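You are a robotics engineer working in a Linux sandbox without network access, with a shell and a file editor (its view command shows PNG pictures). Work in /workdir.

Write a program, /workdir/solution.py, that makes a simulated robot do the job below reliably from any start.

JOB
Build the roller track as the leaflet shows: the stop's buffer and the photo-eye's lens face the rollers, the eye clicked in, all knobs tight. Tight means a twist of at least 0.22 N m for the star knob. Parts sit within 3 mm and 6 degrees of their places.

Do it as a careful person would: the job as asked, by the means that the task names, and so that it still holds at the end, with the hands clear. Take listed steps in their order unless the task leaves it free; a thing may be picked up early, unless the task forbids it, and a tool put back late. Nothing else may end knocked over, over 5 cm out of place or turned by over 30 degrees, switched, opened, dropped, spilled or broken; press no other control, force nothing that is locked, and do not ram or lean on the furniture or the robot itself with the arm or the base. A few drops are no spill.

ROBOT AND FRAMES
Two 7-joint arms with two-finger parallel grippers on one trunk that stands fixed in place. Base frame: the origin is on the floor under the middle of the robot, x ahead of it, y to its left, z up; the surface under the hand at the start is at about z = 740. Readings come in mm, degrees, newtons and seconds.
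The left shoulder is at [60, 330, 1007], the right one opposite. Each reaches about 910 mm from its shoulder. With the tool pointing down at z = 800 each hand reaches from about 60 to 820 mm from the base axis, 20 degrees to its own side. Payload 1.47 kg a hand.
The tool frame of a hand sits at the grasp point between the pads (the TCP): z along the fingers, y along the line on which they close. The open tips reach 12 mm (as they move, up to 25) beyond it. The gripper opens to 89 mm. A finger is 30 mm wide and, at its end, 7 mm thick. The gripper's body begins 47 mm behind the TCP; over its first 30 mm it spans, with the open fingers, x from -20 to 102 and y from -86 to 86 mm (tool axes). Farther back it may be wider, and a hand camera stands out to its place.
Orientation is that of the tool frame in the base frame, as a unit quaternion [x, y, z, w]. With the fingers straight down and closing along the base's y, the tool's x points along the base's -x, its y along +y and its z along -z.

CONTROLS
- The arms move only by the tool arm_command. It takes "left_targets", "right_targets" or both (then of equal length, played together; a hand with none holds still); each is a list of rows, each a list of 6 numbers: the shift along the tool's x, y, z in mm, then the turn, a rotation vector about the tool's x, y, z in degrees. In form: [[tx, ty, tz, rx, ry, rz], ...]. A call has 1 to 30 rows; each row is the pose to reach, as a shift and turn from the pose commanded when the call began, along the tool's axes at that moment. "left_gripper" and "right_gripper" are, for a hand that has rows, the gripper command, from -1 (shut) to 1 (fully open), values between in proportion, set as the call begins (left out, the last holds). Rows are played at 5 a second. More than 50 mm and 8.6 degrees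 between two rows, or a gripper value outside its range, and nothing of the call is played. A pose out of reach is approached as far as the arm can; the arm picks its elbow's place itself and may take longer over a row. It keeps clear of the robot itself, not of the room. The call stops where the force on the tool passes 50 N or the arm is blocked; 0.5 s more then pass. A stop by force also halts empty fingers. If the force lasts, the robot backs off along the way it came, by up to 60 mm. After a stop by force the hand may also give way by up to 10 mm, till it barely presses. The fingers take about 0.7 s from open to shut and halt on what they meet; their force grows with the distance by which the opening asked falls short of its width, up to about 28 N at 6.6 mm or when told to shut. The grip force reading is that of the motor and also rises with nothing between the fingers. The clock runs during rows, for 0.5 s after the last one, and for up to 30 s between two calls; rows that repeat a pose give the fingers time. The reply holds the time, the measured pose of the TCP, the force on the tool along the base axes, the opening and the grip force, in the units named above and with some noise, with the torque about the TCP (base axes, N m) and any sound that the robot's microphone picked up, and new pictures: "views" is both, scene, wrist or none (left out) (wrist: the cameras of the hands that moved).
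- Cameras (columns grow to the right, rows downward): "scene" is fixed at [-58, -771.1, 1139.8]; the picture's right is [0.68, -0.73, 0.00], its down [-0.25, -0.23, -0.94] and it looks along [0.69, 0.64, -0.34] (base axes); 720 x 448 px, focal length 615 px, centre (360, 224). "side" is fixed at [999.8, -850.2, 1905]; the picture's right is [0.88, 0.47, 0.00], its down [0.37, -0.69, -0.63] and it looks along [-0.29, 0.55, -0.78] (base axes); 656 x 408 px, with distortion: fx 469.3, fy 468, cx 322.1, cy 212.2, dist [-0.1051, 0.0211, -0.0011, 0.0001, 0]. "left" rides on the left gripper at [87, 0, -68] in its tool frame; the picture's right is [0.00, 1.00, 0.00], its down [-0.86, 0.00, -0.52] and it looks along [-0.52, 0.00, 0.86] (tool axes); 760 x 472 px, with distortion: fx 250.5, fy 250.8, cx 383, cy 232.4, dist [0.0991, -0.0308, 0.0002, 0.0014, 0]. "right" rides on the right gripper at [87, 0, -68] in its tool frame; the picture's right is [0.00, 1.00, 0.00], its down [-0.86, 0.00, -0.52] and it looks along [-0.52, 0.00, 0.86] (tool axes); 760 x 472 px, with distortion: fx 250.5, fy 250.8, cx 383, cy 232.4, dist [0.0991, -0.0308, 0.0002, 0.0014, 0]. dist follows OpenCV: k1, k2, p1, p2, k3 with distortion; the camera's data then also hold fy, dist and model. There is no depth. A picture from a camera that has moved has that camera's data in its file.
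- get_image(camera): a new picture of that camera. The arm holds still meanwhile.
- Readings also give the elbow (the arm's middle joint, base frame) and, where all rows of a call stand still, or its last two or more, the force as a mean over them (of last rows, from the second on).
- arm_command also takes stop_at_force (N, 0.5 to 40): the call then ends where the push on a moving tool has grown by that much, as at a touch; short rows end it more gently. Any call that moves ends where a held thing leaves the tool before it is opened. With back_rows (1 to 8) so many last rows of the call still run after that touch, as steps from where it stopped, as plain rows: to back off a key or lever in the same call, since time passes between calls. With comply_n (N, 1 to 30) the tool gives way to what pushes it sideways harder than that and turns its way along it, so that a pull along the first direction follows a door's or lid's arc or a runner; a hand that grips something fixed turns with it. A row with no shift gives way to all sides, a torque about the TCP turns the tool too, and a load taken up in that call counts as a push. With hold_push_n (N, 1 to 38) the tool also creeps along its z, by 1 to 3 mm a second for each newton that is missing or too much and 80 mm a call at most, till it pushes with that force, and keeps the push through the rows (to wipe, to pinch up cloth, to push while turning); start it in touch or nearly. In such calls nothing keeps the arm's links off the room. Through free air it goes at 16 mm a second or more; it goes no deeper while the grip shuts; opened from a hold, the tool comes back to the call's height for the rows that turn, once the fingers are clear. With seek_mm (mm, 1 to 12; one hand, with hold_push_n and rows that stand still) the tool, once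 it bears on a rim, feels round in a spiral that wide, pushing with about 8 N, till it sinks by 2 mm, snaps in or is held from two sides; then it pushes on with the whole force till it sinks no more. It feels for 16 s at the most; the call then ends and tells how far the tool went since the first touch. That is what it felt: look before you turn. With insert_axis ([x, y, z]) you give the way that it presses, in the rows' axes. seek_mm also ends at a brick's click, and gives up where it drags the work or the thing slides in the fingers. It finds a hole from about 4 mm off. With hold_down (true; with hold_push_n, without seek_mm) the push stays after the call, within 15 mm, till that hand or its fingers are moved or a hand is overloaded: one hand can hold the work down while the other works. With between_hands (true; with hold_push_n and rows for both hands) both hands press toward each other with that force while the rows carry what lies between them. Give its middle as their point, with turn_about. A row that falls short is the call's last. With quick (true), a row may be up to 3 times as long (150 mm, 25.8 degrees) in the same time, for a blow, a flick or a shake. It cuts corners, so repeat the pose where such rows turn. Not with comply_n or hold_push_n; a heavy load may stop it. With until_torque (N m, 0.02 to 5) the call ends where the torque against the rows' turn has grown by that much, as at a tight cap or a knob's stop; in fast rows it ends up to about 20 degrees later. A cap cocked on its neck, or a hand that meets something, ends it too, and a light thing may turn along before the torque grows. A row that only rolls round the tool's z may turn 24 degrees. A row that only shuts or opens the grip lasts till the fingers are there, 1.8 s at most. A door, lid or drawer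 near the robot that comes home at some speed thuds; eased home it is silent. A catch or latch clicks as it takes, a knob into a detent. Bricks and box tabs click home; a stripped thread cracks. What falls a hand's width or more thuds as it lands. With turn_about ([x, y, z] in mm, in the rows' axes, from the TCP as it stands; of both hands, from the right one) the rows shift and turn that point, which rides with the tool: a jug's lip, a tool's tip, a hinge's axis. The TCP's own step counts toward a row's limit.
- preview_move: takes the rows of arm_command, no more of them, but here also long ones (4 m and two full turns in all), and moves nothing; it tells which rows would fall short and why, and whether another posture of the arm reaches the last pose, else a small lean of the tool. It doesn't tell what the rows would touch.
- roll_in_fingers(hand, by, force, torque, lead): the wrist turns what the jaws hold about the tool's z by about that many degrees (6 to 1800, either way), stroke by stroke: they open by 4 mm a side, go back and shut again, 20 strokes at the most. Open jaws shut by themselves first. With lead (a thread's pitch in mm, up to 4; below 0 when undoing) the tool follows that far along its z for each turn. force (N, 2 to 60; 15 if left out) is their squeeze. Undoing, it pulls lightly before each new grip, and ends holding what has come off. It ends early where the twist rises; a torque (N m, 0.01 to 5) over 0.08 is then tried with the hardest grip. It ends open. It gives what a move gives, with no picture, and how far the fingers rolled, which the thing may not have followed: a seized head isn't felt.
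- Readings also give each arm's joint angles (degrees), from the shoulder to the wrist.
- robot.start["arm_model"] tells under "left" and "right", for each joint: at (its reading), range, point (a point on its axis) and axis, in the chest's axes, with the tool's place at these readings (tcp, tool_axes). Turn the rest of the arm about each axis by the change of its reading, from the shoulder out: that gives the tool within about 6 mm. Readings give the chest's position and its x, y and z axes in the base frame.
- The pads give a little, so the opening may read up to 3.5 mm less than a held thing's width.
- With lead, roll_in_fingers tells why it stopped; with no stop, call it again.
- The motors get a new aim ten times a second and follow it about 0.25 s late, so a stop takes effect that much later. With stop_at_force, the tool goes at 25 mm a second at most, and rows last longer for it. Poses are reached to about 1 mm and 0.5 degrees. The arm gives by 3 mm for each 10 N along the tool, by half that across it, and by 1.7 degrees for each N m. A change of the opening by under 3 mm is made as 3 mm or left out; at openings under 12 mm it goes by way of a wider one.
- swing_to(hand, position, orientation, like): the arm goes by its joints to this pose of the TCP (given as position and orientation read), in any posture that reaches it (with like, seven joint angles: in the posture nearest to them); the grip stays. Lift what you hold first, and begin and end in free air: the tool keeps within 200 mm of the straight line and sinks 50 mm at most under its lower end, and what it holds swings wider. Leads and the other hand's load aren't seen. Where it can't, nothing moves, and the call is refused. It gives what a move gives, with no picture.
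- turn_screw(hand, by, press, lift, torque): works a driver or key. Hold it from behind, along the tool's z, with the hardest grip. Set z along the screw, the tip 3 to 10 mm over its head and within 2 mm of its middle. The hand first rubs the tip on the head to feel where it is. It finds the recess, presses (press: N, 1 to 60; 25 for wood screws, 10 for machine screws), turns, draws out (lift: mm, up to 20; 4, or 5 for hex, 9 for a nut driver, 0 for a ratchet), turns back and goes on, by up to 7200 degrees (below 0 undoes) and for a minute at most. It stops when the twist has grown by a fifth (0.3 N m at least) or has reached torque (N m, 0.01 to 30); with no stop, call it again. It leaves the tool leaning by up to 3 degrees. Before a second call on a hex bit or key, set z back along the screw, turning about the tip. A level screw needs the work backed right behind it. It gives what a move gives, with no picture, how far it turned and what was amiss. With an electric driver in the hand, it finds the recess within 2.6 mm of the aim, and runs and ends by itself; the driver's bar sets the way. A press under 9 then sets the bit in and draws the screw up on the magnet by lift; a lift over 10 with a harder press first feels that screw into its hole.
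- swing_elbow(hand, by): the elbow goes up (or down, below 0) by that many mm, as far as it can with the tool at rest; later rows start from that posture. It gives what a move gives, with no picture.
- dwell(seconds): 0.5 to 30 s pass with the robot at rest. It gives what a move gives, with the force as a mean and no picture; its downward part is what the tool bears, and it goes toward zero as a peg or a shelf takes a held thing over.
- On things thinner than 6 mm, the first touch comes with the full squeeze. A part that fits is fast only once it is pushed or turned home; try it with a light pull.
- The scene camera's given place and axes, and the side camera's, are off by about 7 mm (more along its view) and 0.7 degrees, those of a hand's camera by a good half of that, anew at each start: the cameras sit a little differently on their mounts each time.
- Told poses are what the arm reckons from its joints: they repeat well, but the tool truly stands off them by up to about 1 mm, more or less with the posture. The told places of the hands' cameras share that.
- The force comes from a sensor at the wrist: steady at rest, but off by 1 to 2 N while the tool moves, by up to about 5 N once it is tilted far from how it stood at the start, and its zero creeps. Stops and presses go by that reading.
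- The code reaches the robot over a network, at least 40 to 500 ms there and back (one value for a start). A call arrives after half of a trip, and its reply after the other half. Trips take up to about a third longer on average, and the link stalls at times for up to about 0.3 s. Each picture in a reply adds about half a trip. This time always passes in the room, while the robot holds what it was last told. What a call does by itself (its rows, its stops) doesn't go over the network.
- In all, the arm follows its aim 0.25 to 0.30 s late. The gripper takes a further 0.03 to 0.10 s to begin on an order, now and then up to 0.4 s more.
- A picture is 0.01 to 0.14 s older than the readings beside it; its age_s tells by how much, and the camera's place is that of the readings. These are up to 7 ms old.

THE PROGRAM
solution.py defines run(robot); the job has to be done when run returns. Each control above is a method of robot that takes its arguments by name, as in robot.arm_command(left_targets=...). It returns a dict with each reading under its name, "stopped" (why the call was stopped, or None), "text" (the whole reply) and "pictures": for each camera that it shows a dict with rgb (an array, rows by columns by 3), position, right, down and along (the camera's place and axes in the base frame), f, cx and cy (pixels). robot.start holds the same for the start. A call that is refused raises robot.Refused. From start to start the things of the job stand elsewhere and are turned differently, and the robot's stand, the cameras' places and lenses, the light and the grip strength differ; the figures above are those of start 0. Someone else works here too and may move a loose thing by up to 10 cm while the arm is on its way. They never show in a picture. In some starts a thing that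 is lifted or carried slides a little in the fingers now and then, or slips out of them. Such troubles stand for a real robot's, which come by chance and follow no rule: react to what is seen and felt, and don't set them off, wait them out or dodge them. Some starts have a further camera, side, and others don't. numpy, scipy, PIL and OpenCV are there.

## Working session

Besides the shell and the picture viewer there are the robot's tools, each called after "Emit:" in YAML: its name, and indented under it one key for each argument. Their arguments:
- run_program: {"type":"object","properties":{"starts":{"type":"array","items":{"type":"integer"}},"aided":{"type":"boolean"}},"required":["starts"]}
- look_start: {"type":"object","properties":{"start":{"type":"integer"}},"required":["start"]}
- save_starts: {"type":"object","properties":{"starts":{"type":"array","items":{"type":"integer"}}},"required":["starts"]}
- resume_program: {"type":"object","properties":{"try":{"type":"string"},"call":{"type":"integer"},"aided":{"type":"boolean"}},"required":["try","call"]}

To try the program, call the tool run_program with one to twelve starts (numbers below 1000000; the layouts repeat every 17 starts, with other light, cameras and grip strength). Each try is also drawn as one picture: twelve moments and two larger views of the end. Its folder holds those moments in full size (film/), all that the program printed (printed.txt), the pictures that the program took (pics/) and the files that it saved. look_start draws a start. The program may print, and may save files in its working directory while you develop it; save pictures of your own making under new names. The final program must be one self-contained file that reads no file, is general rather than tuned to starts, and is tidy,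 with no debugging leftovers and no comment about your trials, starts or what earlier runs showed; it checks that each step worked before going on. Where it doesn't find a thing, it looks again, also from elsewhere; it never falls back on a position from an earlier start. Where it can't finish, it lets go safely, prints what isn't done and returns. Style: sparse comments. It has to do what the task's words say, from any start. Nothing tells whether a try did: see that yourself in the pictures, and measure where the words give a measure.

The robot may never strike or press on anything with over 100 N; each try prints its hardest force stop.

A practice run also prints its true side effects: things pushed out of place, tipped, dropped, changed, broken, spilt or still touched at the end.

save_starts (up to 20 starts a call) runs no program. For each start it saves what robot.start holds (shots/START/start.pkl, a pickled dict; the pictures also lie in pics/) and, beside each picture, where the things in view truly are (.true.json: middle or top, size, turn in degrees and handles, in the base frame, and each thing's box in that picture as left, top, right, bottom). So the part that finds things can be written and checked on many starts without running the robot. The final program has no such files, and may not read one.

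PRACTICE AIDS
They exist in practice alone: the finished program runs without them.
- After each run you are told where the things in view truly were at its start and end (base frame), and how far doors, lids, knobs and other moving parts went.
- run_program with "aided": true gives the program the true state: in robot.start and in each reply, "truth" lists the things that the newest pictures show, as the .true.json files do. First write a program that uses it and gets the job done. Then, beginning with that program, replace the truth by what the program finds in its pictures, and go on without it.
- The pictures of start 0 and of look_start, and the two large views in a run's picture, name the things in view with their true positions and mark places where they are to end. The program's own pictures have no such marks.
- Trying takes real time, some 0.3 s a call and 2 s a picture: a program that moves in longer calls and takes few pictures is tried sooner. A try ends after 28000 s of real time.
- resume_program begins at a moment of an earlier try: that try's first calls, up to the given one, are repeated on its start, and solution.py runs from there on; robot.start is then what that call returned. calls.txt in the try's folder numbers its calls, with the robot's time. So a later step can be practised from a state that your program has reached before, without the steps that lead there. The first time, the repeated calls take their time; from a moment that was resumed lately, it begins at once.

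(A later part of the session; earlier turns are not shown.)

View /workdir/v/a.png

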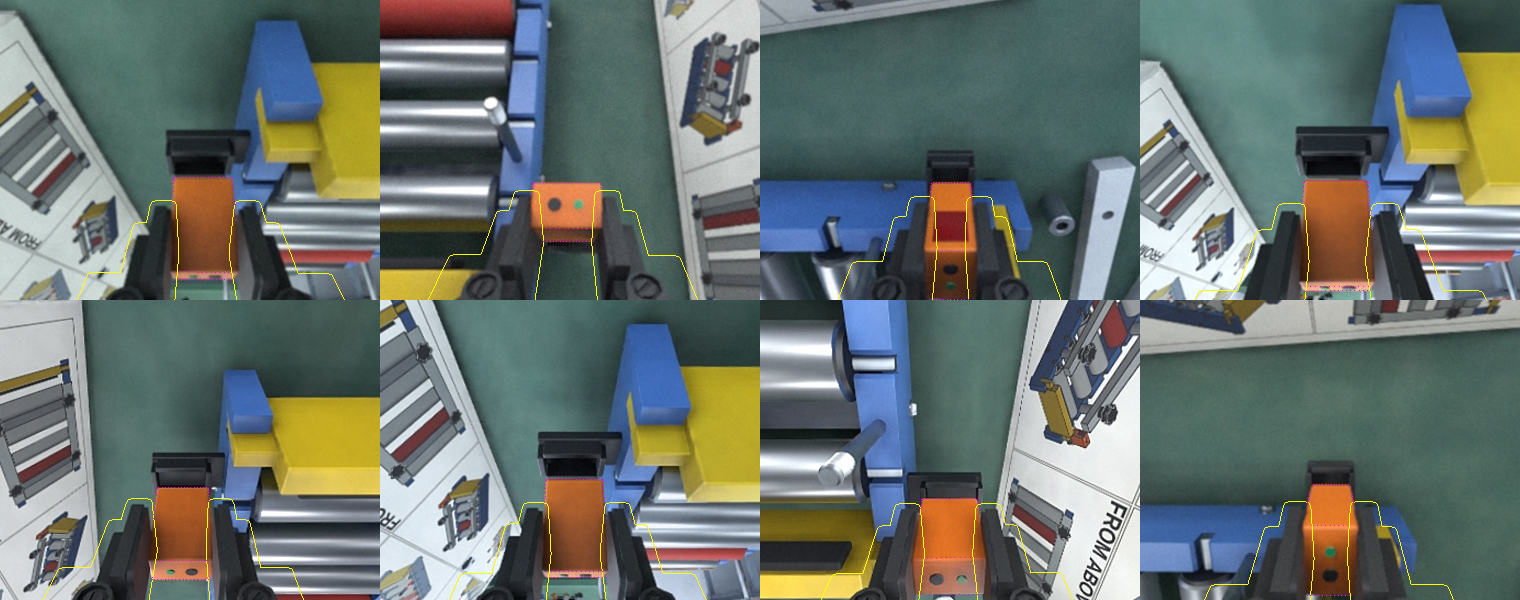

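```bash
cd /workdir && wc -l src/*.py && cat src/a_geometry.py src/b_parts.py
```

```text
  101 src/a_geometry.py
  313 src/b_parts.py
  367 src/c_vision.py
  179 src/d_arm.py
  115 src/e_plan.py
  684 src/f_job.py
 1759 total
"""Builds the roller track with two arms, guided by the hand cameras and the wrist forces.

Lengths are in mm, angles in degrees, and poses are 4 x 4 matrices in the base frame.
"""
from collections import namedtuple
from contextlib import suppress
from functools import lru_cache
from itertools import product

import cv2
import numpy as np
from scipy.spatial.distance import cdist
from scipy.spatial.transform import Rotation

BENCH = 740.0
X, Y, Z = np.eye(3)
DOWN = np.diag([-1.0, 1.0, -1.0, 1.0])


class Setback(Exception):
    """A step did not work and may be tried again."""


# ---------------------------------------------------------------- poses

def shift(*offset):
    pose = np.eye(4)
    pose[:3, 3] = np.hstack(offset)
    return pose


def turn(rotvec):
    pose = np.eye(4)
    pose[:3, :3] = Rotation.from_rotvec(rotvec, degrees=True).as_matrix()
    return pose


def rotvec_of(pose):
    return Rotation.from_matrix(pose[:3, :3]).as_rotvec(degrees=True)


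def about(point, motion):
    return shift(point) @ motion @ shift(-np.asarray(point))


def inv(pose):
    return np.linalg.inv(pose)


def apply(pose, points):
    return points @ pose[:3, :3].T + pose[:3, 3]


def norm(v):
    return np.linalg.norm(v, axis=-1)


def unit(v):
    return v / np.maximum(norm(v), 1e-9)[..., None]


def dot(a, b):
    return np.sum(a * b, axis=-1)


def wrap(angle):
    return (angle + 180) % 360 - 180


def bearing(v):
    return np.degrees(np.arctan2(v[..., 1], v[..., 0]))


def angle_about(axis, a, b):
    return np.degrees(np.arctan2(dot(np.cross(a, b), axis), dot(a, b)))


def tilt_between(a, b):
    """The smallest rotation vector that takes direction a to direction b."""
    axis = unit(np.cross(a, b))
    return axis * angle_about(axis, a, b)


def lean_and_yaw(tool):
    lean = tilt_between(-Z, tool[:3, 2])
    return lean, bearing((turn(-lean) @ tool @ DOWN)[:3, 0])


def tool_pose(position, yaw, lean=0.0):
    """The camera looks along yaw and rises as the tool leans."""
    return shift(position) @ turn(Z * yaw) @ turn(Y * lean) @ DOWN


def raised(pose, height):
    return shift(0, 0, height) @ pose


def blend(a, b, share):
    return shift((b - a)[:3, 3] * share) @ a @ turn(rotvec_of(inv(a) @ b) * share)


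# ---------------------------------------------------------------- shapes

def spread(a, b, step):
    count = max(1, int(6 * np.sqrt(norm(b - a)) / step))
    return a + np.outer((np.arange(count) + 0.5) / count, b - a), np.tile(unit(b - a), (count, 1))


def circle(centre, axis, radius, count):
    angle = np.arange(count)[:, None] * 2 * np.pi / count
    a, b = np.roll(axis, 1), np.roll(axis, 2)
    return centre + radius * (np.cos(angle) * a + np.sin(angle) * b), np.cos(angle) * b - np.sin(angle) * a


class Shape:
    """Boxes and round rods, with points along the edges that a camera can see."""

    def __init__(self, step=3.0):
        self.step = step
        self.boxes, self.rods, self.solids, self.edges = [], [], [], []

    def line(self, a, b):
        self.edges.append(spread(np.array(a, float), np.array(b, float), self.step))

    def ring(self, centre, axis, radius):
        self.edges.append(circle(np.array(centre), axis, radius, max(10, int(6.3 * radius / self.step))))

    def box(self, xs, ys, zs, outlined=True):
        corners = np.array(list(product(xs, ys, zs)), float)
        self.boxes.append((corners.min(0), corners.max(0)))
        sides = [(a, b) for a, b in product(corners, corners) if np.sum(a != b) == 1 and np.sum(b - a) > 0]
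        self.solids.append(np.vstack([corners] + [np.linspace(a, b, int(norm(b - a) / 15) + 2)[1:-1] for a, b in sides]))
        if outlined:
            for a, b in sides:
                self.line(a, b)

    def rod(self, centre, axis, radius, span, rims=(0, 1), outlined=True):
        ends = [np.array(centre) + axis * t for t in span]
        self.rods.append((ends, axis, radius, outlined))
        self.solids.append(np.vstack([circle(end, axis, radius, 16)[0] for end in ends]))
        for i in rims:
            self.ring(ends[i], axis, radius)

    def cloud(self):
        return np.vstack(self.solids)

    def outline(self, eye):
        edges = list(self.edges)
        for (a, b), axis, radius, outlined in self.rods:
            toward = (eye - a) * (1 - axis)
            if outlined and norm(toward) > 1.05 * radius:
                share = radius / norm(toward)
                for side in (-1, 1):
                    rim = radius * (share * unit(toward) + side * np.sqrt(1 - share ** 2) * np.cross(axis, unit(toward)))
                    edges.append(spread(a + rim, b + rim, self.step))
        return np.vstack([e[0] for e in edges]), np.vstack([e[1] for e in edges])

    def hides(self, points, eye, margin):
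        """Which points the shape, grown by the margin, hides from the eye."""
        ray = eye - points
        ray[np.abs(ray) < 1e-6] = 1e-6
        hidden = np.zeros(len(points), bool)
        for low, high in self.boxes:
            a, b = (low - margin - points) / ray, (high + margin - points) / ray
            hidden |= np.maximum(np.minimum(a, b).max(1), 0) < np.maximum(a, b).min(1)
        for (low, high), axis, radius, _ in self.rods:
            start, way = (points - low) * (1 - axis), ray * (1 - axis)
            middle = -dot(start, way) / dot(way, way)
            half = np.sqrt(np.maximum(middle ** 2 - (dot(start, start) - (radius + margin) ** 2) / dot(way, way), 0))
            a, b = ((low - points) @ axis - margin) / (ray @ axis), ((high - points) @ axis + margin) / (ray @ axis)
            hidden |= (np.maximum(np.maximum(middle - half, np.minimum(a, b)), 0)
                       < np.minimum(middle + half, np.maximum(a, b)))
        return hidden


def tip_length(width):
    """How far the fingertips reach beyond the tool's centre."""
    return np.sqrt(55 ** 2 - (width / 2 - 8.9) ** 2) - 31.0


def hand_shape(width):
    """The parts of the hand that its own camera sees."""
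    shape, tip, inner = Shape(), tip_length(width), width / 2
    for side in (-1, 1):
        shape.box((-15, 15), (side * inner, side * (inner + 7)), (tip - 14, tip), False)
        shape.box((-15, 15), (side * inner, side * (inner + 12)), (tip - 38, tip - 14), False)
        shape.box((-16, 16), (side * (inner + 2), side * (inner + 22)), (tip - 56, tip - 38), False)
        shape.box((-18, 18), (side * max(inner / 2, 8), side * (inner + 38)), (-100, tip - 56), False)
    shape.box((-20, 56), (-36, 36), (-100, -59), False)
    return shape


# Along the track x runs toward the stop and y toward the photo-eye; z is up from the bench.
SLOTS, STOP_SLOT = (-140.0, -80.0, -20.0, 40.0, 100.0), 152.0
STUDS = ((-110.0, 90.0), (70.0, 90.0), (-110.0, -90.0), (70.0, -90.0))
PLATE_TOP, STUD_TOP = 61.8, 125.0
SOCKET, SOCKET_FLOOR, SOCKET_TOP = (118.0, 126.8), 50.5, 60.5


def frame_shape():
    shape = Shape(4.0)
    notches = [(x, 4.4, 12.1) for x in SLOTS] + [(STOP_SLOT, 5.4, 23.0)]
    for side in (-1, 1):
        ys, left = (side * 80.1, side * 100.2), -170.0
        profile = [(left, 6.8), (left, PLATE_TOP)]
        for x, half, depth in notches:
            shape.box((left, x - half), ys, (6.8, PLATE_TOP), False)
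            shape.box((x - half - 1, x + half + 1), ys, (6.8, PLATE_TOP - depth), False)
            profile += [(x - half, PLATE_TOP), (x - half, PLATE_TOP - depth),
                        (x + half, PLATE_TOP - depth), (x + half, PLATE_TOP)]
            left = x + half
        shape.box((left, 170), ys, (6.8, PLATE_TOP), False)
        profile += [(170, PLATE_TOP), (170, 6.8)]
        for (x, z), (next_x, next_z) in zip(profile, profile[1:] + profile[:1]):
            shape.line((x, ys[0], z), (x, ys[1], z))
            for y in ys:
                shape.line((x, y, z), (next_x, y, next_z))
    for x, y in STUDS:
        shape.rod((x, y, 0), Z, 3.6, (PLATE_TOP, 112), ())
        shape.rod((x, y, 0), Z, 4.0, (112, STUD_TOP), (1,))
    for x, _ in STUDS[:2]:
        shape.box((x - 12, x + 12), (-80, 80), (8, 22.7))
    x, y = SOCKET
    shape.box((x - 14, x + 14), (100, y + 19), (40, SOCKET_TOP), False)
    return shape


def roller_shape():
    shape = Shape()
    shape.rod((0, 0, 0), Y, 19.05, (-75.1, 75.1))
    shape.rod((0, 0, 0), Y, 15.6, (-78.5, 78.5), (0, 1), False)
    shape.rod((0, 0, 0), Y, 3.5, (-98.8, -78.5), (0,))
    shape.rod((0, 0, 0), Y, 3.5, (78.5, 98.8), (1,))
    return shape


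def stop_shape():
    shape = Shape()
    shape.box((-9, 9), (-78.5, 78.5), (0, 66))
    shape.box((-14.8, -9), (-67.5, 67.5), (46.5, 63.8))
    for side in (-1, 1):
        shape.box((-5, 5), (side * 78.5, side * 100), (13.2, 50.2))
    return shape


def eye_shape():
    shape = Shape(2.0)
    shape.box((-10, 10), (-15, 15), (0, 46))
    return shape


def spacer_shape():
    shape = Shape(1.5)
    shape.rod((0, 0, 0), Z, 10.0, (-16, 16))
    for z in (-16, 16):
        shape.ring((0, 0, z), Z, 4.2)
    return shape


def rail_shape():
    shape = Shape()
    shape.box((-135, 135), (-13, 13), (-9, 9))
    for x, z in product((-90, 90), (-9, 9)):
        shape.edges.append(circle(np.array([x, 0, z]), Z, 4.25, 24))
    return shape


def knob_shape():
    shape = Shape(1.5)
    shape.rod((0, 0, 0), Z, 10.5, (0, 17.5), (0,))
    shape.rod((0, 0, 0), Z, 15.5, (17.5, 27.5), (), False)
    angle = np.arange(70) * 2 * np.pi / 70
    radius = 17.7 + 1.6 * np.cos(7 * angle)
    rim = np.c_[radius * np.cos(angle), radius * np.sin(angle), 0 * angle]
    for z in (17.5, 27.5):
        shape.edges.append((rim + Z * z, unit(np.roll(rim, -1, 0) - np.roll(rim, 1, 0))))
    for x, y, _ in rim[::10] * 0.78:
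        shape.rod((x, y, 0), Z, 3.9, (17.5, 27.5), (), False)
    return shape


def rack_shape():
    shape = Shape(6.0)
    shape.box((-150, 150), (-81, 81), (0, 6))
    for side in (-1, 1):
        shape.box((-150, 150), (side * 81, side * 93), (0, 36))
    return shape


def leaflet_shape():
    shape = Shape(6.0)
    shape.box((0, 200), (-210, 210), (0, 6), False)
    for step in range(10):
        shape.box((15 * step + 7, 160), (-210, 210), (6 + 26 * step, 32 + 26 * step), False)
    shape.line((0, -210, 6), (0, 210, 6))
    for y in (-210, 210):
        shape.line((0, y, 6), (149, y, 263))
    return shape


# ---------------------------------------------------------------- parts

# Where on the pads a part is taken: offset across the finger, depth from its tip, and cost.
PAD_SPOTS = ((0, 19, 0.0), (0, 13, 0.3), (0, 8, 1.0), (0, 4, 2.0), (0, 1.5, 3.5), (8, 11, 1.8), (8, 5, 2.7), (-8, 5, 2.7))
LEANS = (-30, -15, 0, 8, 15, 22, 30, 37, 45, 52, 60)


def grasps(point, yaws, width, best_lean=0, leans=(-15, 45), cost=0.0, turned=(0, 0, 0), centre=(0, 0, 0),
           spots=PAD_SPOTS):
    """Tool poses in a part's frame: from above it, leaning about the line on which the fingers close."""
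    return [(about(centre, turn(turned)) @ tool_pose(point, yaw, lean) @ shift(x, 0, depth - tip_length(width)), width,
             cost + extra + ((lean - best_lean) / 28) ** 2 + max(-lean, 0) / 30)
            for yaw, lean, (x, depth, extra) in product(yaws, LEANS, spots) if leans[0] <= lean <= leans[1]]


class Kind:
    """A sort of thing on the bench.

    rests: the ways it may lie, the usual one first. twins: turns that leave it the same.
    yaws: the range in which to look for it. guesses and phases: placings and spins that its colours cannot tell apart.
    marks: dark spots that tell its flips apart. entry: the height over its seat at which it first
    meets the frame. caught: the height from which it would drop into its seat.
    brink: a tilt from which it falls the right way up."""

    def __init__(self, name, count, shape, colour, rests=((0, 0, 0),), holds=(), twins=(np.eye(4),), axis=None,
                 yaws=(0, 180), guesses=(np.eye(4),), phases=(0,), height=None, marks=(), flips=(),
                 entry=0, caught=0, brink=None):
        self.name, self.count, self.shape, self.colour = name, count, shape, colour
        self.axis, self.yaws, self.guesses, self.height, self.marks = axis, yaws, guesses, height, marks
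        self.phases, self.entry, self.caught = phases, entry, caught
        self.cloud = shape.cloud()
        self.middle = (self.cloud.min(0) + self.cloud.max(0)) / 2
        size = np.ptp(self.cloud, axis=0)
        self.length = (size > 150) * (size == size.max()) * 1.0
        self.rests = [self.resting(turn(rest)) for rest in rests]
        self.brink = brink and self.resting(turn(brink))
        self.twins, self.flips = (np.array([about(self.middle * Z, t) for t in turns]) for turns in (twins, flips))
        self.grasps, self.widths, self.costs = map(np.array, zip(*holds)) if holds else ([], [], [])

    def resting(self, pose):
        """The pose, shifted onto the bench at the origin."""
        return shift(-apply(pose, self.middle)[:2], BENCH - apply(pose, self.cloud)[:, 2].min()) @ pose


def spins(axis, step, flips=(0,)):
    return [turn(X * flip) @ turn(axis * angle) for flip in flips for angle in range(0, 360, step)]


def roller_kind(name, count, colour):
    holds = [g for y in (0, -20, 20) for g in grasps((0, y, 2), [90], 38, 12, cost=abs(y) / 8)]
    kind = Kind(name, count, roller_shape(), colour, holds=holds, twins=spins(Y, 10, (0, 180)), axis=Y, entry=24, caught=7)
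    kind.rests.append(raised(kind.rests[0], 11))
    return kind


def eye_grasps():
    holds = grasps((0, 0, 36), (90, 270), 20, 15)
    for x in (0, -3, 3):
        holds += grasps((x, 0, 36), (0, 180), 30, 15, (-30, 60), abs(x) / 6)
    for angle, (yaws, width) in product((-90, 90), (((0, 180), 30), ((90, 270), 46))):
        holds += grasps((0, 0, 26), yaws, width, 0, (0, 60), 0, Y * angle, (0, 0, 23))
    for angle in (-90, 90):
        holds += grasps((0, 0, 30), (90, 270), 20, 0, (0, 60), 0, X * angle, (0, 0, 25))
    return holds


FRAME = Kind("track frame", 1, frame_shape(), "blue", yaws=(-180, 0), height=PLATE_TOP,
             guesses=[turn(Z * yaw) @ shift(x, 0, 0) for yaw in (0, 180) for x in (0, -60, 60)])
FRAME.rests = [shift(0, 0, BENCH)]
RACK = Kind("roller rack", 1, rack_shape(), "wood")
LEAFLET = Kind("leaflet", 1, leaflet_shape(), "pale", yaws=(-40, 40), height=20,
               guesses=[shift(12, y, 0) for y in range(-100, 101, 25)])
STEEL, RUBBER = roller_kind("steel roller", 4, "grey"), roller_kind("rubber roller", 1, "red")
STOP = Kind("end stop", 1, stop_shape(), "yellow", [(0, 0, 0), (0, 90, 0), (0, -96, 0), (90, 0, 0)], entry=36, caught=10,
            guesses=spins(Z, 180), flips=spins(Z, 180),
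            marks=[((-14.8, y, 55), (-9, y, 28), -X, (0, 12, 4), 1.0) for y in (-40, 0, 40)],
            holds=[g for y in (0, -25, 25) for g in grasps((-2.9, y, 55), (90, 270), 23.8, 10, cost=abs(y) / 8)]
            + [g for angle in (-90, 90) for g in grasps((0, 0, 36), (90, 270), 66, 20, (0, 52), 2, Y * angle, (0, 0, 33))])
EYE = Kind("photo-eye", 1, eye_shape(), "orange", [(0, 90, 0), (0, 0, 0), (90, 0, 0)], eye_grasps(), entry=10, caught=6.5,
           flips=spins(Z, 180, (0, 180)),
           marks=[((0, -15, 33.7), (0, -15, 12.3), -Y, (3, 0, 4), 1.0), ((0, -5.5, 46), (0, 10.5, 46), Z, (0.8, 0.8, 0), 0.7)])
SPACER = Kind("spacer", 4, spacer_shape(), "grey", [(0, 0, 0), (90, 0, 0)], axis=Z, entry=63, caught=20,
              twins=spins(Z, 15, (0, 180)),
              holds=grasps((0, 0, 8), [0], 20, 20, (-30, 60)) + grasps((0, 0, 3), [0], 32, 0, (0, 30), 1, X * 90))
RAIL = Kind("guide rail", 2, rail_shape(), "pale", [(0, 0, 0), (90, 0, 0)], entry=31, caught=10, brink=(44, 0, 0),
            twins=spins(Z, 180, (0, 180)),
            holds=[g for x in (0, -20, 20) for g in grasps((x, 0, 2.5), [0], 26, 8, cost=abs(x) / 8)]
            + grasps((0, 0, 5), [0], 18, 0, (0, 30), 0, X * 90))
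KNOB = Kind("star knob", 4, knob_shape(), "dark", [(0, 0, 0), (63, 0, 0), (180, 0, 0)], axis=Z, entry=5.8, caught=3,
            twins=spins(Z, 15), phases=(0, 17, 34), brink=(95, 0, 0),
            holds=grasps((0, 0, 22), [0], 37.3, 8, (-30, 60))
            + grasps((0, 0, 5), [270], 21, 52, (52, 60), 0, X * 90, (0, 0, 5), PAD_SPOTS[3:5]))
PARTS = (RUBBER, STEEL, STOP, RAIL, EYE, KNOB, SPACER)

KNOB_START, KNOB_TIGHT = 119.2, 112.0
STEPS = ([(RUBBER if x == SLOTS[1] else STEEL, shift(x, 0, 53.3)) for x in SLOTS[::-1]]
         + [(STOP, shift(STOP_SLOT, 0, 25.7)), (EYE, shift(SOCKET, SOCKET_FLOOR))]
         + [(SPACER, shift(stud, 78)) for stud in STUDS]
         + [(RAIL, shift(-20, y, 103)) for y in (90, -90)]
         + [(KNOB, shift(stud, KNOB_START)) for stud in STUDS])


class Body:
    """step and seat: where it is mounted, if it is; wariness: extra cost of grasps that went wrong."""

    def __init__(self, kind, pose):
        self.kind, self.pose = kind, pose
        self.step, self.seat, self.oriented = None, None, not kind.marks
        self.wariness = np.zeros((2, len(kind.grasps)))

    def middle(self):
        return apply(self.pose, self.kind.middle)
```

```bash
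cd /workdir && cat src/c_vision.py
```

```text
# ---------------------------------------------------------------- pictures

CAMERA_PLACE = np.array([87.0, 0.0, -68.0])
COLOURS = {
    "bench": lambda g, b, light: (np.abs(g) < 0.08) & (np.abs(b) < 0.05),
    "blue": lambda g, b, light: b > 0.28,
    "red": lambda g, b, light: (g < -0.7) & (b > -0.14),
    "yellow": lambda g, b, light: (g > -0.55) & (b < -0.5),
    "orange": lambda g, b, light: (g < -0.48) & (b < -0.1) & (light - g > 0.8),
    "wood": lambda g, b, light: (g < -0.36) & (g > -0.85) & (b < -0.05) & (b > -0.6),
    "grey": lambda g, b, light: (g > -0.42) & (b > -0.03) & (b < 0.28) & (b - 0.5 * g > 0.075),
    "pale": lambda g, b, light: (g > -0.42) & (g < -0.12) & (np.abs(b - 0.05) < 0.18) & (light > 0.12),
    "dark": lambda g, b, light: (g > -0.42) & (b > 0) & (b < 0.28) & (b - 0.5 * g > 0.11) & (light < 0.4),
}


def paint(canvas, points, value):
    cv2.fillConvexPoly(canvas, cv2.convexHull(np.round(points * 4).astype(np.int32)), value, shift=2)


def grown(image, radius):
    return cv2.dilate(image, cv2.getStructuringElement(cv2.MORPH_ELLIPSE, (2 * radius + 1,) * 2))


def sample(image, points, method=cv2.INTER_NEAREST):
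    points = np.atleast_3d(points.T).T.astype(np.float32)
    return cv2.remap(image, points[..., 0], points[..., 1], method)


class View:
    """One picture of a hand camera, freed of its distortion."""

    def __init__(self, arm, picture):
        self.arm, self.tool, self.width = arm, arm.pose, arm.width
        self.told = shift(apply(arm.pose, CAMERA_PLACE))
        self.told[:3, :3] = np.c_[picture["right"], picture["down"], picture["along"]]
        f, cx, cy = picture["f"], picture["cx"], picture["cy"]
        lens = np.array([[f, 0, cx], [0, picture.get("fy", f), cy], [0, 0, 1]])
        self.lens = np.array([[1.06 * f, 0, cx], [0, 1.06 * f, cy], [0, 0, 1]])
        rows, columns = picture["rgb"].shape[:2]
        us, vs = cv2.initUndistortRectifyMap(lens, np.array(picture.get("dist", np.zeros(5))), None,
                                             self.lens, (columns, rows), cv2.CV_32F)
        self.rgb = cv2.remap(picture["rgb"], us, vs, cv2.INTER_CUBIC)
        self.inside = (us > 2) & (us < columns - 3) & (vs > 2) & (vs < rows - 3)
        self.inside[[0, 1, -2, -1]] = self.inside[:, [0, 1, -2, -1]] = False
        self.place(10)
        self.tones, self.masks = self.against_bench(), {}

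    def place(self, margin=4):
        """Takes over the arm's camera calibration and masks out the hand."""
        self.pose = self.told @ self.arm.mount
        hand = self.silhouette(hand_shape(self.width), self.tool)
        self.open = (self.inside & (grown(hand, margin) == 0)).astype(np.uint8)

    def against_bench(self):
        """Greenness, blueness and brightness of each pixel, compared with the bench top."""
        red, green, blue = cv2.split(np.log(cv2.GaussianBlur(self.rgb.astype(np.float32), (0, 0), 0.8) + 4))
        tones = np.stack([green - red, blue - green, np.maximum(np.maximum(red, green), blue)], axis=-1)
        bench = (tones[..., 0] > 0.17) & (np.abs(tones[..., 1] + 0.04) < 0.1) & (self.open > 0)
        if bench.sum() > 5000:
            self.arm.bench_tone = np.median(tones[bench], axis=0)
        return (tones - self.arm.bench_tone).astype(np.float16)

    def coloured(self, colour):
        if colour not in self.masks:
            self.masks[colour] = COLOURS[colour](*np.moveaxis(self.tones.astype(np.float32), -1, 0)).astype(np.uint8)
        return self.masks[colour]

    def project(self, points):
        local = (points - self.pose[:3, 3]) @ self.pose[:3, :3]
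        return (local / np.maximum(local[..., 2:], 1)) @ self.lens[:2].T

    def sees(self, points):
        return sample(self.open, self.project(points))[0] > 0

    def silhouette(self, shape, pose):
        canvas = np.zeros(self.inside.shape, np.uint8)
        for solid in shape.solids:
            points = apply(pose, solid)
            points = points[(points - self.pose[:3, 3]) @ self.pose[:3, 2] > 8]
            if len(points) > 2:
                paint(canvas, self.project(points), 1)
        return canvas

    def visible_edges(self, body, others):
        eye = self.pose[:3, 3]
        own_eye = apply(inv(body.pose), eye)
        points, tangents = body.kind.shape.outline(own_eye)
        shown = self.sees(apply(body.pose, points))
        shown[shown] = ~body.kind.shape.hides(points[shown], own_eye, -0.3)
        points, tangents = apply(body.pose, points[shown]), tangents[shown] @ body.pose[:3, :3].T
        across = np.cross(unit(points - eye), tangents)
        shown = norm(across) > 0.35
        for other in others:
            if other is not body and shown.any():
                back = inv(other.pose)
                shown[shown] = ~other.kind.shape.hides(apply(back, points[shown]), apply(back, eye), 1.2)
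        return points[shown], tangents[shown], unit(across[shown])

    def match(self, body, others, reach):
        """Model edge points, their pixel gradients, and the offset and strength of the nearest image edge."""
        points, tangents, across = self.visible_edges(body, others)
        if not len(points):
            return points, across, np.zeros(0), np.zeros(0)
        pixels = self.project(points)
        along = unit(self.project(points + 0.1 * tangents) - pixels)
        normal = along[:, ::-1] * [-1, 1]
        gradient = across * dot(self.project(points + 0.1 * across) - pixels, normal)[:, None] * 10
        steps = np.arange(-reach - 1.5, reach + 1.6, 0.5)
        line = pixels[:, None] + steps[:, None] * normal[:, None]
        profile = sum(sample(self.rgb, line + k * along[:, None], cv2.INTER_LINEAR).astype(np.float32)
                      for k in (-1, 0, 1)) / 3
        edge = norm(profile[:, 2:] - profile[:, :-2])
        peak = (edge[:, 1:-1] >= edge[:, 2:]) & (edge[:, 1:-1] >= edge[:, :-2])
        merit = np.sqrt(edge[:, 1:-1]) * peak * np.exp(-0.5 * (steps[2:-2] / (0.6 * reach)) ** 2)
        if reach > 4:
            own = sample(self.coloured(body.kind.colour), line).astype(np.float32)
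            merit *= 0.4 + np.abs(cv2.Sobel(cv2.blur(own, (5, 1)), -1, 1, 0, ksize=1))[:, 2:-2] * 2.5
        best = merit.argmax(1)
        before, top, after = (edge[np.arange(len(best)), best + k] for k in range(3))
        offset = steps[2:-2][best] + 0.25 * (before - after) / np.minimum(before - 2 * top + after, -1e-3)
        return points, gradient, np.clip(offset, -reach, reach), np.clip((top - 4) / 8, 0, 1) * (merit.max(1) > 0)


def motion_columns(points, gradient, centre, axes):
    return np.c_[gradient @ axes, np.radians(np.cross(points - centre, gradient)) @ axes]


def robust_step(jacobian, offset, weight, sigma, so_far, reach):
    step = np.zeros(len(sigma))
    for _ in range(6):
        w = 0.5 * weight / (1 + ((offset - jacobian @ step) / (0.25 * reach)) ** 2)
        step = np.linalg.solve(jacobian.T @ (jacobian * w[:, None]) + np.diag(1 / sigma ** 2),
                               jacobian.T @ (w * offset) - so_far / sigma ** 2)
    return step


def fit(body, views, others, sigma, reaches=(6, 4, 2.5, 2), axes=np.eye(3)):
    """Moves the body onto the image edges; gives the share of its edge points found there."""
    so_far, score = np.zeros(6), 0.0
    for reach in reaches:
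        points, gradient, offset, weight = map(np.concatenate, zip(*[v.match(body, others, reach) for v in views]))
        if len(points) < 12:
            return 0.0
        centre = body.middle()
        jacobian = motion_columns(points, gradient, centre, axes)
        trust = min(1.0, 40 * len(views) / len(points))
        step = robust_step(jacobian, offset, trust * weight, np.array(sigma, float), so_far, reach)
        so_far += step
        body.pose = shift(axes @ step[:3]) @ about(centre, turn(axes @ step[3:])) @ body.pose
        score = np.mean(weight * np.exp(-0.5 * (offset - jacobian @ step) ** 2))
    return score


def levelled(pose):
    return shift(pose[:2, 3], BENCH) @ turn(Z * bearing(pose[:, 0]))


def calibrate(frame, views, others, reaches):
    """Finds the frame and the true mounting of the cameras together."""
    arms = list(dict.fromkeys(view.arm for view in views))
    frame.pose = levelled(frame.pose)
    first = 6 + 6 * len(arms)
    sigma = np.r_[20, 20, 0.05, 0.005, 0.005, 5, np.tile([8, 8, 8, 0.7, 0.7, 0.7], len(arms)), [0.4] * 3 * len(views)]
    total = np.zeros(len(sigma))
    for reach in reaches:
        rows = []
        for i, view in enumerate(views):
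            points, gradient, offset, weight = view.match(frame, others, reach)
            jacobian, column = np.zeros((len(points), len(sigma))), 6 + 6 * arms.index(view.arm)
            jacobian[:, :6] = motion_columns(points, gradient, frame.pose[:3, 3], np.eye(3))
            jacobian[:, column:column + 6] = -motion_columns(points, gradient, view.pose[:3, 3], view.pose[:3, :3])
            jacobian[:, first + 3 * i:first + 3 * i + 3] = -gradient
            rows.append((jacobian, offset, weight))
        jacobian, offset, weight = map(np.concatenate, zip(*rows))
        step = robust_step(jacobian, offset, weight, sigma, total, reach)
        total += step
        frame.pose = shift(step[:3]) @ about(frame.pose[:3, 3], turn(step[3:6])) @ frame.pose
        for arm, change in zip(arms, step[6:first].reshape(-1, 6)):
            arm.mount = arm.mount @ shift(change[:3]) @ turn(change[3:])
        for view, slack in zip(views, total[first:].reshape(-1, 3)):
            view.pose = shift(slack) @ view.told @ view.arm.mount
    log("calibrated", total[6:first], np.std(total[first:].reshape(-1, 3), 0))  # dev
    for view in views:
        view.place()
    return np.mean(weight * np.exp(-0.5 * (offset - jacobian @ step) ** 2))


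# ---------------------------------------------------------------- finding things

WORK_AREA = (np.array([210.0, -720.0]), np.array([1110.0, 720.0]))
CELL = 3.0


def plan_view(views, masks, area, height):
    """From +1 where the views show the mask at that height to -1 where they show something else."""
    xs, ys = np.meshgrid(*[np.arange(low, high, CELL) for low, high in zip(*area)])
    points = np.stack([xs, ys, np.full(xs.shape, height)], axis=-1)
    total, weights = np.zeros(xs.shape), np.full(xs.shape, 0.02)
    for view, mask in zip(views, masks):
        ray = unit(points - view.pose[:3, 3])
        value = sample(mask, view.project(points), cv2.INTER_LINEAR)
        weight = ray[..., 2] ** 2 * (ray @ view.pose[:3, 2] > 0.2)
        total += weight * value
        weights += weight * np.abs(value)
    return (total / weights).astype(np.float32)


def stencil(kind, pose, height):
    """+1 spread over the part's section at that height and -1 over a band around it."""
    half = int(norm(apply(pose, kind.cloud)[:, :2]).max() / CELL) + 5
    inside = np.zeros((2 * half + 1,) * 2, np.uint8)
    for solid in kind.shape.solids:
        points = apply(pose, solid)
        if points[:, 2].min() < height < points[:, 2].max():
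            paint(inside, points[:, :2] / CELL + half, 1)
    band = grown(inside, 3) - grown(inside, 1)
    return (inside / max(inside.sum(), 1) - band / max(band.sum(), 1)).astype(np.float32)


def hunches(kind, rest, views, masks, area):
    """Placings of the resting part at which the colours suggest it."""
    points = apply(rest, kind.cloud)
    low = points[:, 2].min()
    levels = [low + share * (kind.height or np.ptp(points[:, 2])) for share in (0.25, 0.88)]
    plans = [plan_view(views, masks, area, level) for level in levels]
    upright = kind.axis is not None and abs(rest[2, :3] @ kind.axis) > 0.99
    step = np.clip(400 / np.ptp(points[:, :2], axis=0).max(), 2, 15)
    yaws = [0] if upright else np.arange(*(kind.yaws if rest[2, 2] > 0.8 else (0, 360)), step)
    best, best_yaw = np.full(plans[0].shape, -1.0, np.float32), np.zeros(plans[0].shape)
    for yaw in yaws:
        response = sum(cv2.filter2D(plan, -1, stencil(kind, turn(Z * yaw) @ rest, level),
                                    borderType=cv2.BORDER_CONSTANT) for plan, level in zip(plans, levels)) / 4
        best_yaw[response > best] = yaw
        best = np.maximum(best, response)
    rows, columns = np.nonzero((best == grown(best, 5)) & (best > 0.22))
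    return [(best[r, c], shift(area[0] + CELL * np.array([c, r]), 0) @ turn(Z * best_yaw[r, c]))
            for r, c in sorted(zip(rows, columns), key=lambda cell: -best[cell])[:20]]


def nearest_views(views, point, count=4):
    seeing = [view for view in views if view.sees(point + 12 * np.array([X, Y, -X, -Y])).sum() > 1]
    return sorted(seeing, key=lambda view: norm(view.pose[:3, 3] - point))[:count]


def around(point, radius):
    return point[:2] - radius, point[:2] + radius


def frame_hunches(views, area=WORK_AREA):
    places = hunches(FRAME, FRAME.rests[0], views, colour_masks(FRAME, views, []), area)
    return [place @ guess @ FRAME.rests[0] for _, place in places[:1] for guess in FRAME.guesses]


def resting_slack(kind=None):
    return [8, 8, 3, 1.5, 1.5, 8] if kind in (STEEL, RUBBER) else [8, 8, 0.2, 0.1, 0.1, 10]


def colour_masks(kind, views, known):
    """+1 for the part's colour, -1 for others, and 0 where the hand or a known thing is."""
    masks = []
    for view in views:
        free = view.open.copy()
        for body in known:
            if body.kind is not RACK:
                free[view.silhouette(body.kind.shape, body.pose) > 0] = 0
        masks.append(np.where(view.coloured(kind.colour), 1, -1).astype(np.float32) * free)
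    return masks


def find(kind, views, known, wanted, area=WORK_AREA, rests=None, slack=None):
    """The most likely bodies of a kind among what the known ones leave unexplained."""
    masks, candidates = colour_masks(kind, views, known), []
    large, slack = kind not in PARTS, slack or resting_slack(kind)
    for rest in rests or kind.rests:
        places = [(hunch, place) for hunch, place in hunches(kind, rest, views, masks, area)
                  if not any(overlap(Body(kind, place @ rest), other) for other in known)]
        for hunch, place in places[:1 if large else wanted + 2]:
            near = views if large else nearest_views(views, apply(place @ rest, kind.middle))
            for guess in kind.guesses if near else ():
                body = Body(kind, place @ guess @ rest)
                score = fit(body, near, known, slack, (20, 12, 6, 3)) if large else refit(body, near, known, slack)
                log("   ?", kind.name, body.middle(), "hunch", hunch, "fit", score)  # dev
                if score > 0.42 and score + hunch > 0.85:
                    candidates.append((score + 0.5 * hunch, body))
    found = []
    for _, body in sorted(candidates, key=lambda c: -c[0]):
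        if len(found) < wanted and not any(overlap(body, other) for other in known + found):
            found.append(body)
    return found


def refit(body, views, others, sigma, axes=np.eye(3), reaches=(10, 6, 4, 2.5, 2), slides=(0, -9, 9)):
    """As fit, but from several beginnings; a round part keeps its spin."""
    kind, start, middle, trials = body.kind, body.pose, body.middle(), []
    for phase, slide in product(kind.phases, slides if kind.length.any() else (0,)):
        body.pose = start @ turn(Z * phase) @ shift(slide * kind.length)
        trials.append((fit(body, views, others, sigma, reaches, axes), body.pose))
    score, body.pose = max(trials, key=lambda trial: trial[0])
    if kind.axis is not None:
        tilt = tilt_between(start[:3, :3] @ kind.axis, body.pose[:3, :3] @ kind.axis)
        body.pose = shift(body.middle() - middle) @ about(middle, turn(tilt)) @ start
    body.pose = raised(body.pose, max(BENCH - apply(body.pose, kind.cloud)[:, 2].min(), 0))
    return score


def fit_in_hand(body, view, pad):
    """Finds a held part: it may sit firm, have sunk, or have slewed about the pads as well."""
    kind, nominal, closing = body.kind, body.pose, view.tool[:3, 1]
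    level = unit(np.cross(closing, Z))
    axes, spin = np.c_[level, closing, np.cross(level, closing)], 12 if kind is KNOB else 0.5
    tries = [(0, 0, 0, (1, 0.5, 1.2, 0.4, 1.5, spin), 0)]
    tries += [(0, drop, 0, (0.9, 0.5, 4, 0.4, 1.5, spin), 0.04) for drop in (3, 8, 14)]
    tries += [(along, drop, angle, (4, 0.5, 4, 0.5, 6, spin), 0.1) for along, drop, angle in
              product((0, -8, 8) if kind.length.any() else (0,), (0, 6, 12), (0, -9, 9, -20, 20, -32, 32))]
    best, expected = (-np.inf, 0, nominal), len(view.visible_edges(body, [])[0])
    for along, drop, angle, slack, handicap in tries:
        if best[0] > 0.86 - handicap:
            break
        body.pose = start = shift(axes @ [along, 0, -drop]) @ about(pad, turn(closing * angle)) @ nominal
        score = refit(body, [view], [], slack, axes, (8, 4, 2.5, 2), (0,))
        moved = np.r_[(body.middle() - apply(start, kind.middle)) @ axes, rotvec_of(body.pose @ inv(start)) @ axes]
        shown = min(len(view.visible_edges(body, [])[0]) / max(expected, 1), 1)
        merit = score - 0.4 * (1 - shown) - handicap - abs(angle) / 400 - 0.015 * np.sum((moved / slack) ** 2)
        best = max(best, (merit, score, body.pose), key=lambda trial: trial[0])
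        log("   ? hand", (along, drop, angle), score, merit, moved)  # dev
    body.pose = best[2]
    return best[1]


def bench_outline(views):
    plan = plan_view(views, [(view.coloured("bench") * 2.0 - 1).astype(np.float32) * view.open for view in views],
                     WORK_AREA, BENCH)
    rows, columns = np.nonzero(cv2.erode((plan > 0.5).astype(np.uint8), np.ones((7, 7))))
    return cv2.convexHull(np.float32(WORK_AREA[0] + CELL * np.c_[columns, rows]))[:, 0]


def overlap(a, b):
    local = apply(inv(b.pose), a.middle())
    return any(np.all((local > solid.min(0) - 4) & (local < solid.max(0) + 4)) for solid in b.kind.shape.solids)


def orient(body, views, others):
    """Flips the model so that its dark marks lie where they are seen; tells if that is sure."""
    options = []
    for flip in body.kind.flips:
        pose, support = body.pose @ flip, 0.0
        for (spot, plain, normal, size, dark), view in product(body.kind.marks, views):
            patch = np.array(list(product((-1, 0, 1), repeat=3))) * size
            points = apply(pose, np.vstack([spot + patch, plain + patch]))
            camera = view.pose[:3, 3]
            facing = unit(camera - points[13]) @ pose[:3, :3] @ normal
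            sharp = facing * min(max(size), 4) ** 0.5 * 250 / norm(camera - points[13])
            if sharp > 0.55 and view.sees(points).all() and not any(
                    b.kind.shape.hides(apply(inv(b.pose), points), apply(inv(b.pose), camera), 1).any()
                    for b in others if b is not body):
                green = sample(view.rgb, view.project(points), cv2.INTER_LINEAR)[0, :, 1] + 4.0
                contrast = np.log(green[27:].mean() / green[:27].mean()) / dark
                support += min(sharp, 1.5) * (np.clip(contrast, -0.5, 1) - 0.35)
        options.append((support, pose))
    options.sort(key=lambda option: -option[0])
    log("  support", body.kind.name, np.array([o[0] for o in options]), rotvec_of(inv(body.pose) @ options[0][1]).round())  # dev
    lead = options[0][0] - options[1][0]
    if lead > 0:
        body.pose = options[0][1]
    return lead > 0.4 and (options[0][0] > 0.3 or len(options) == 2)
```

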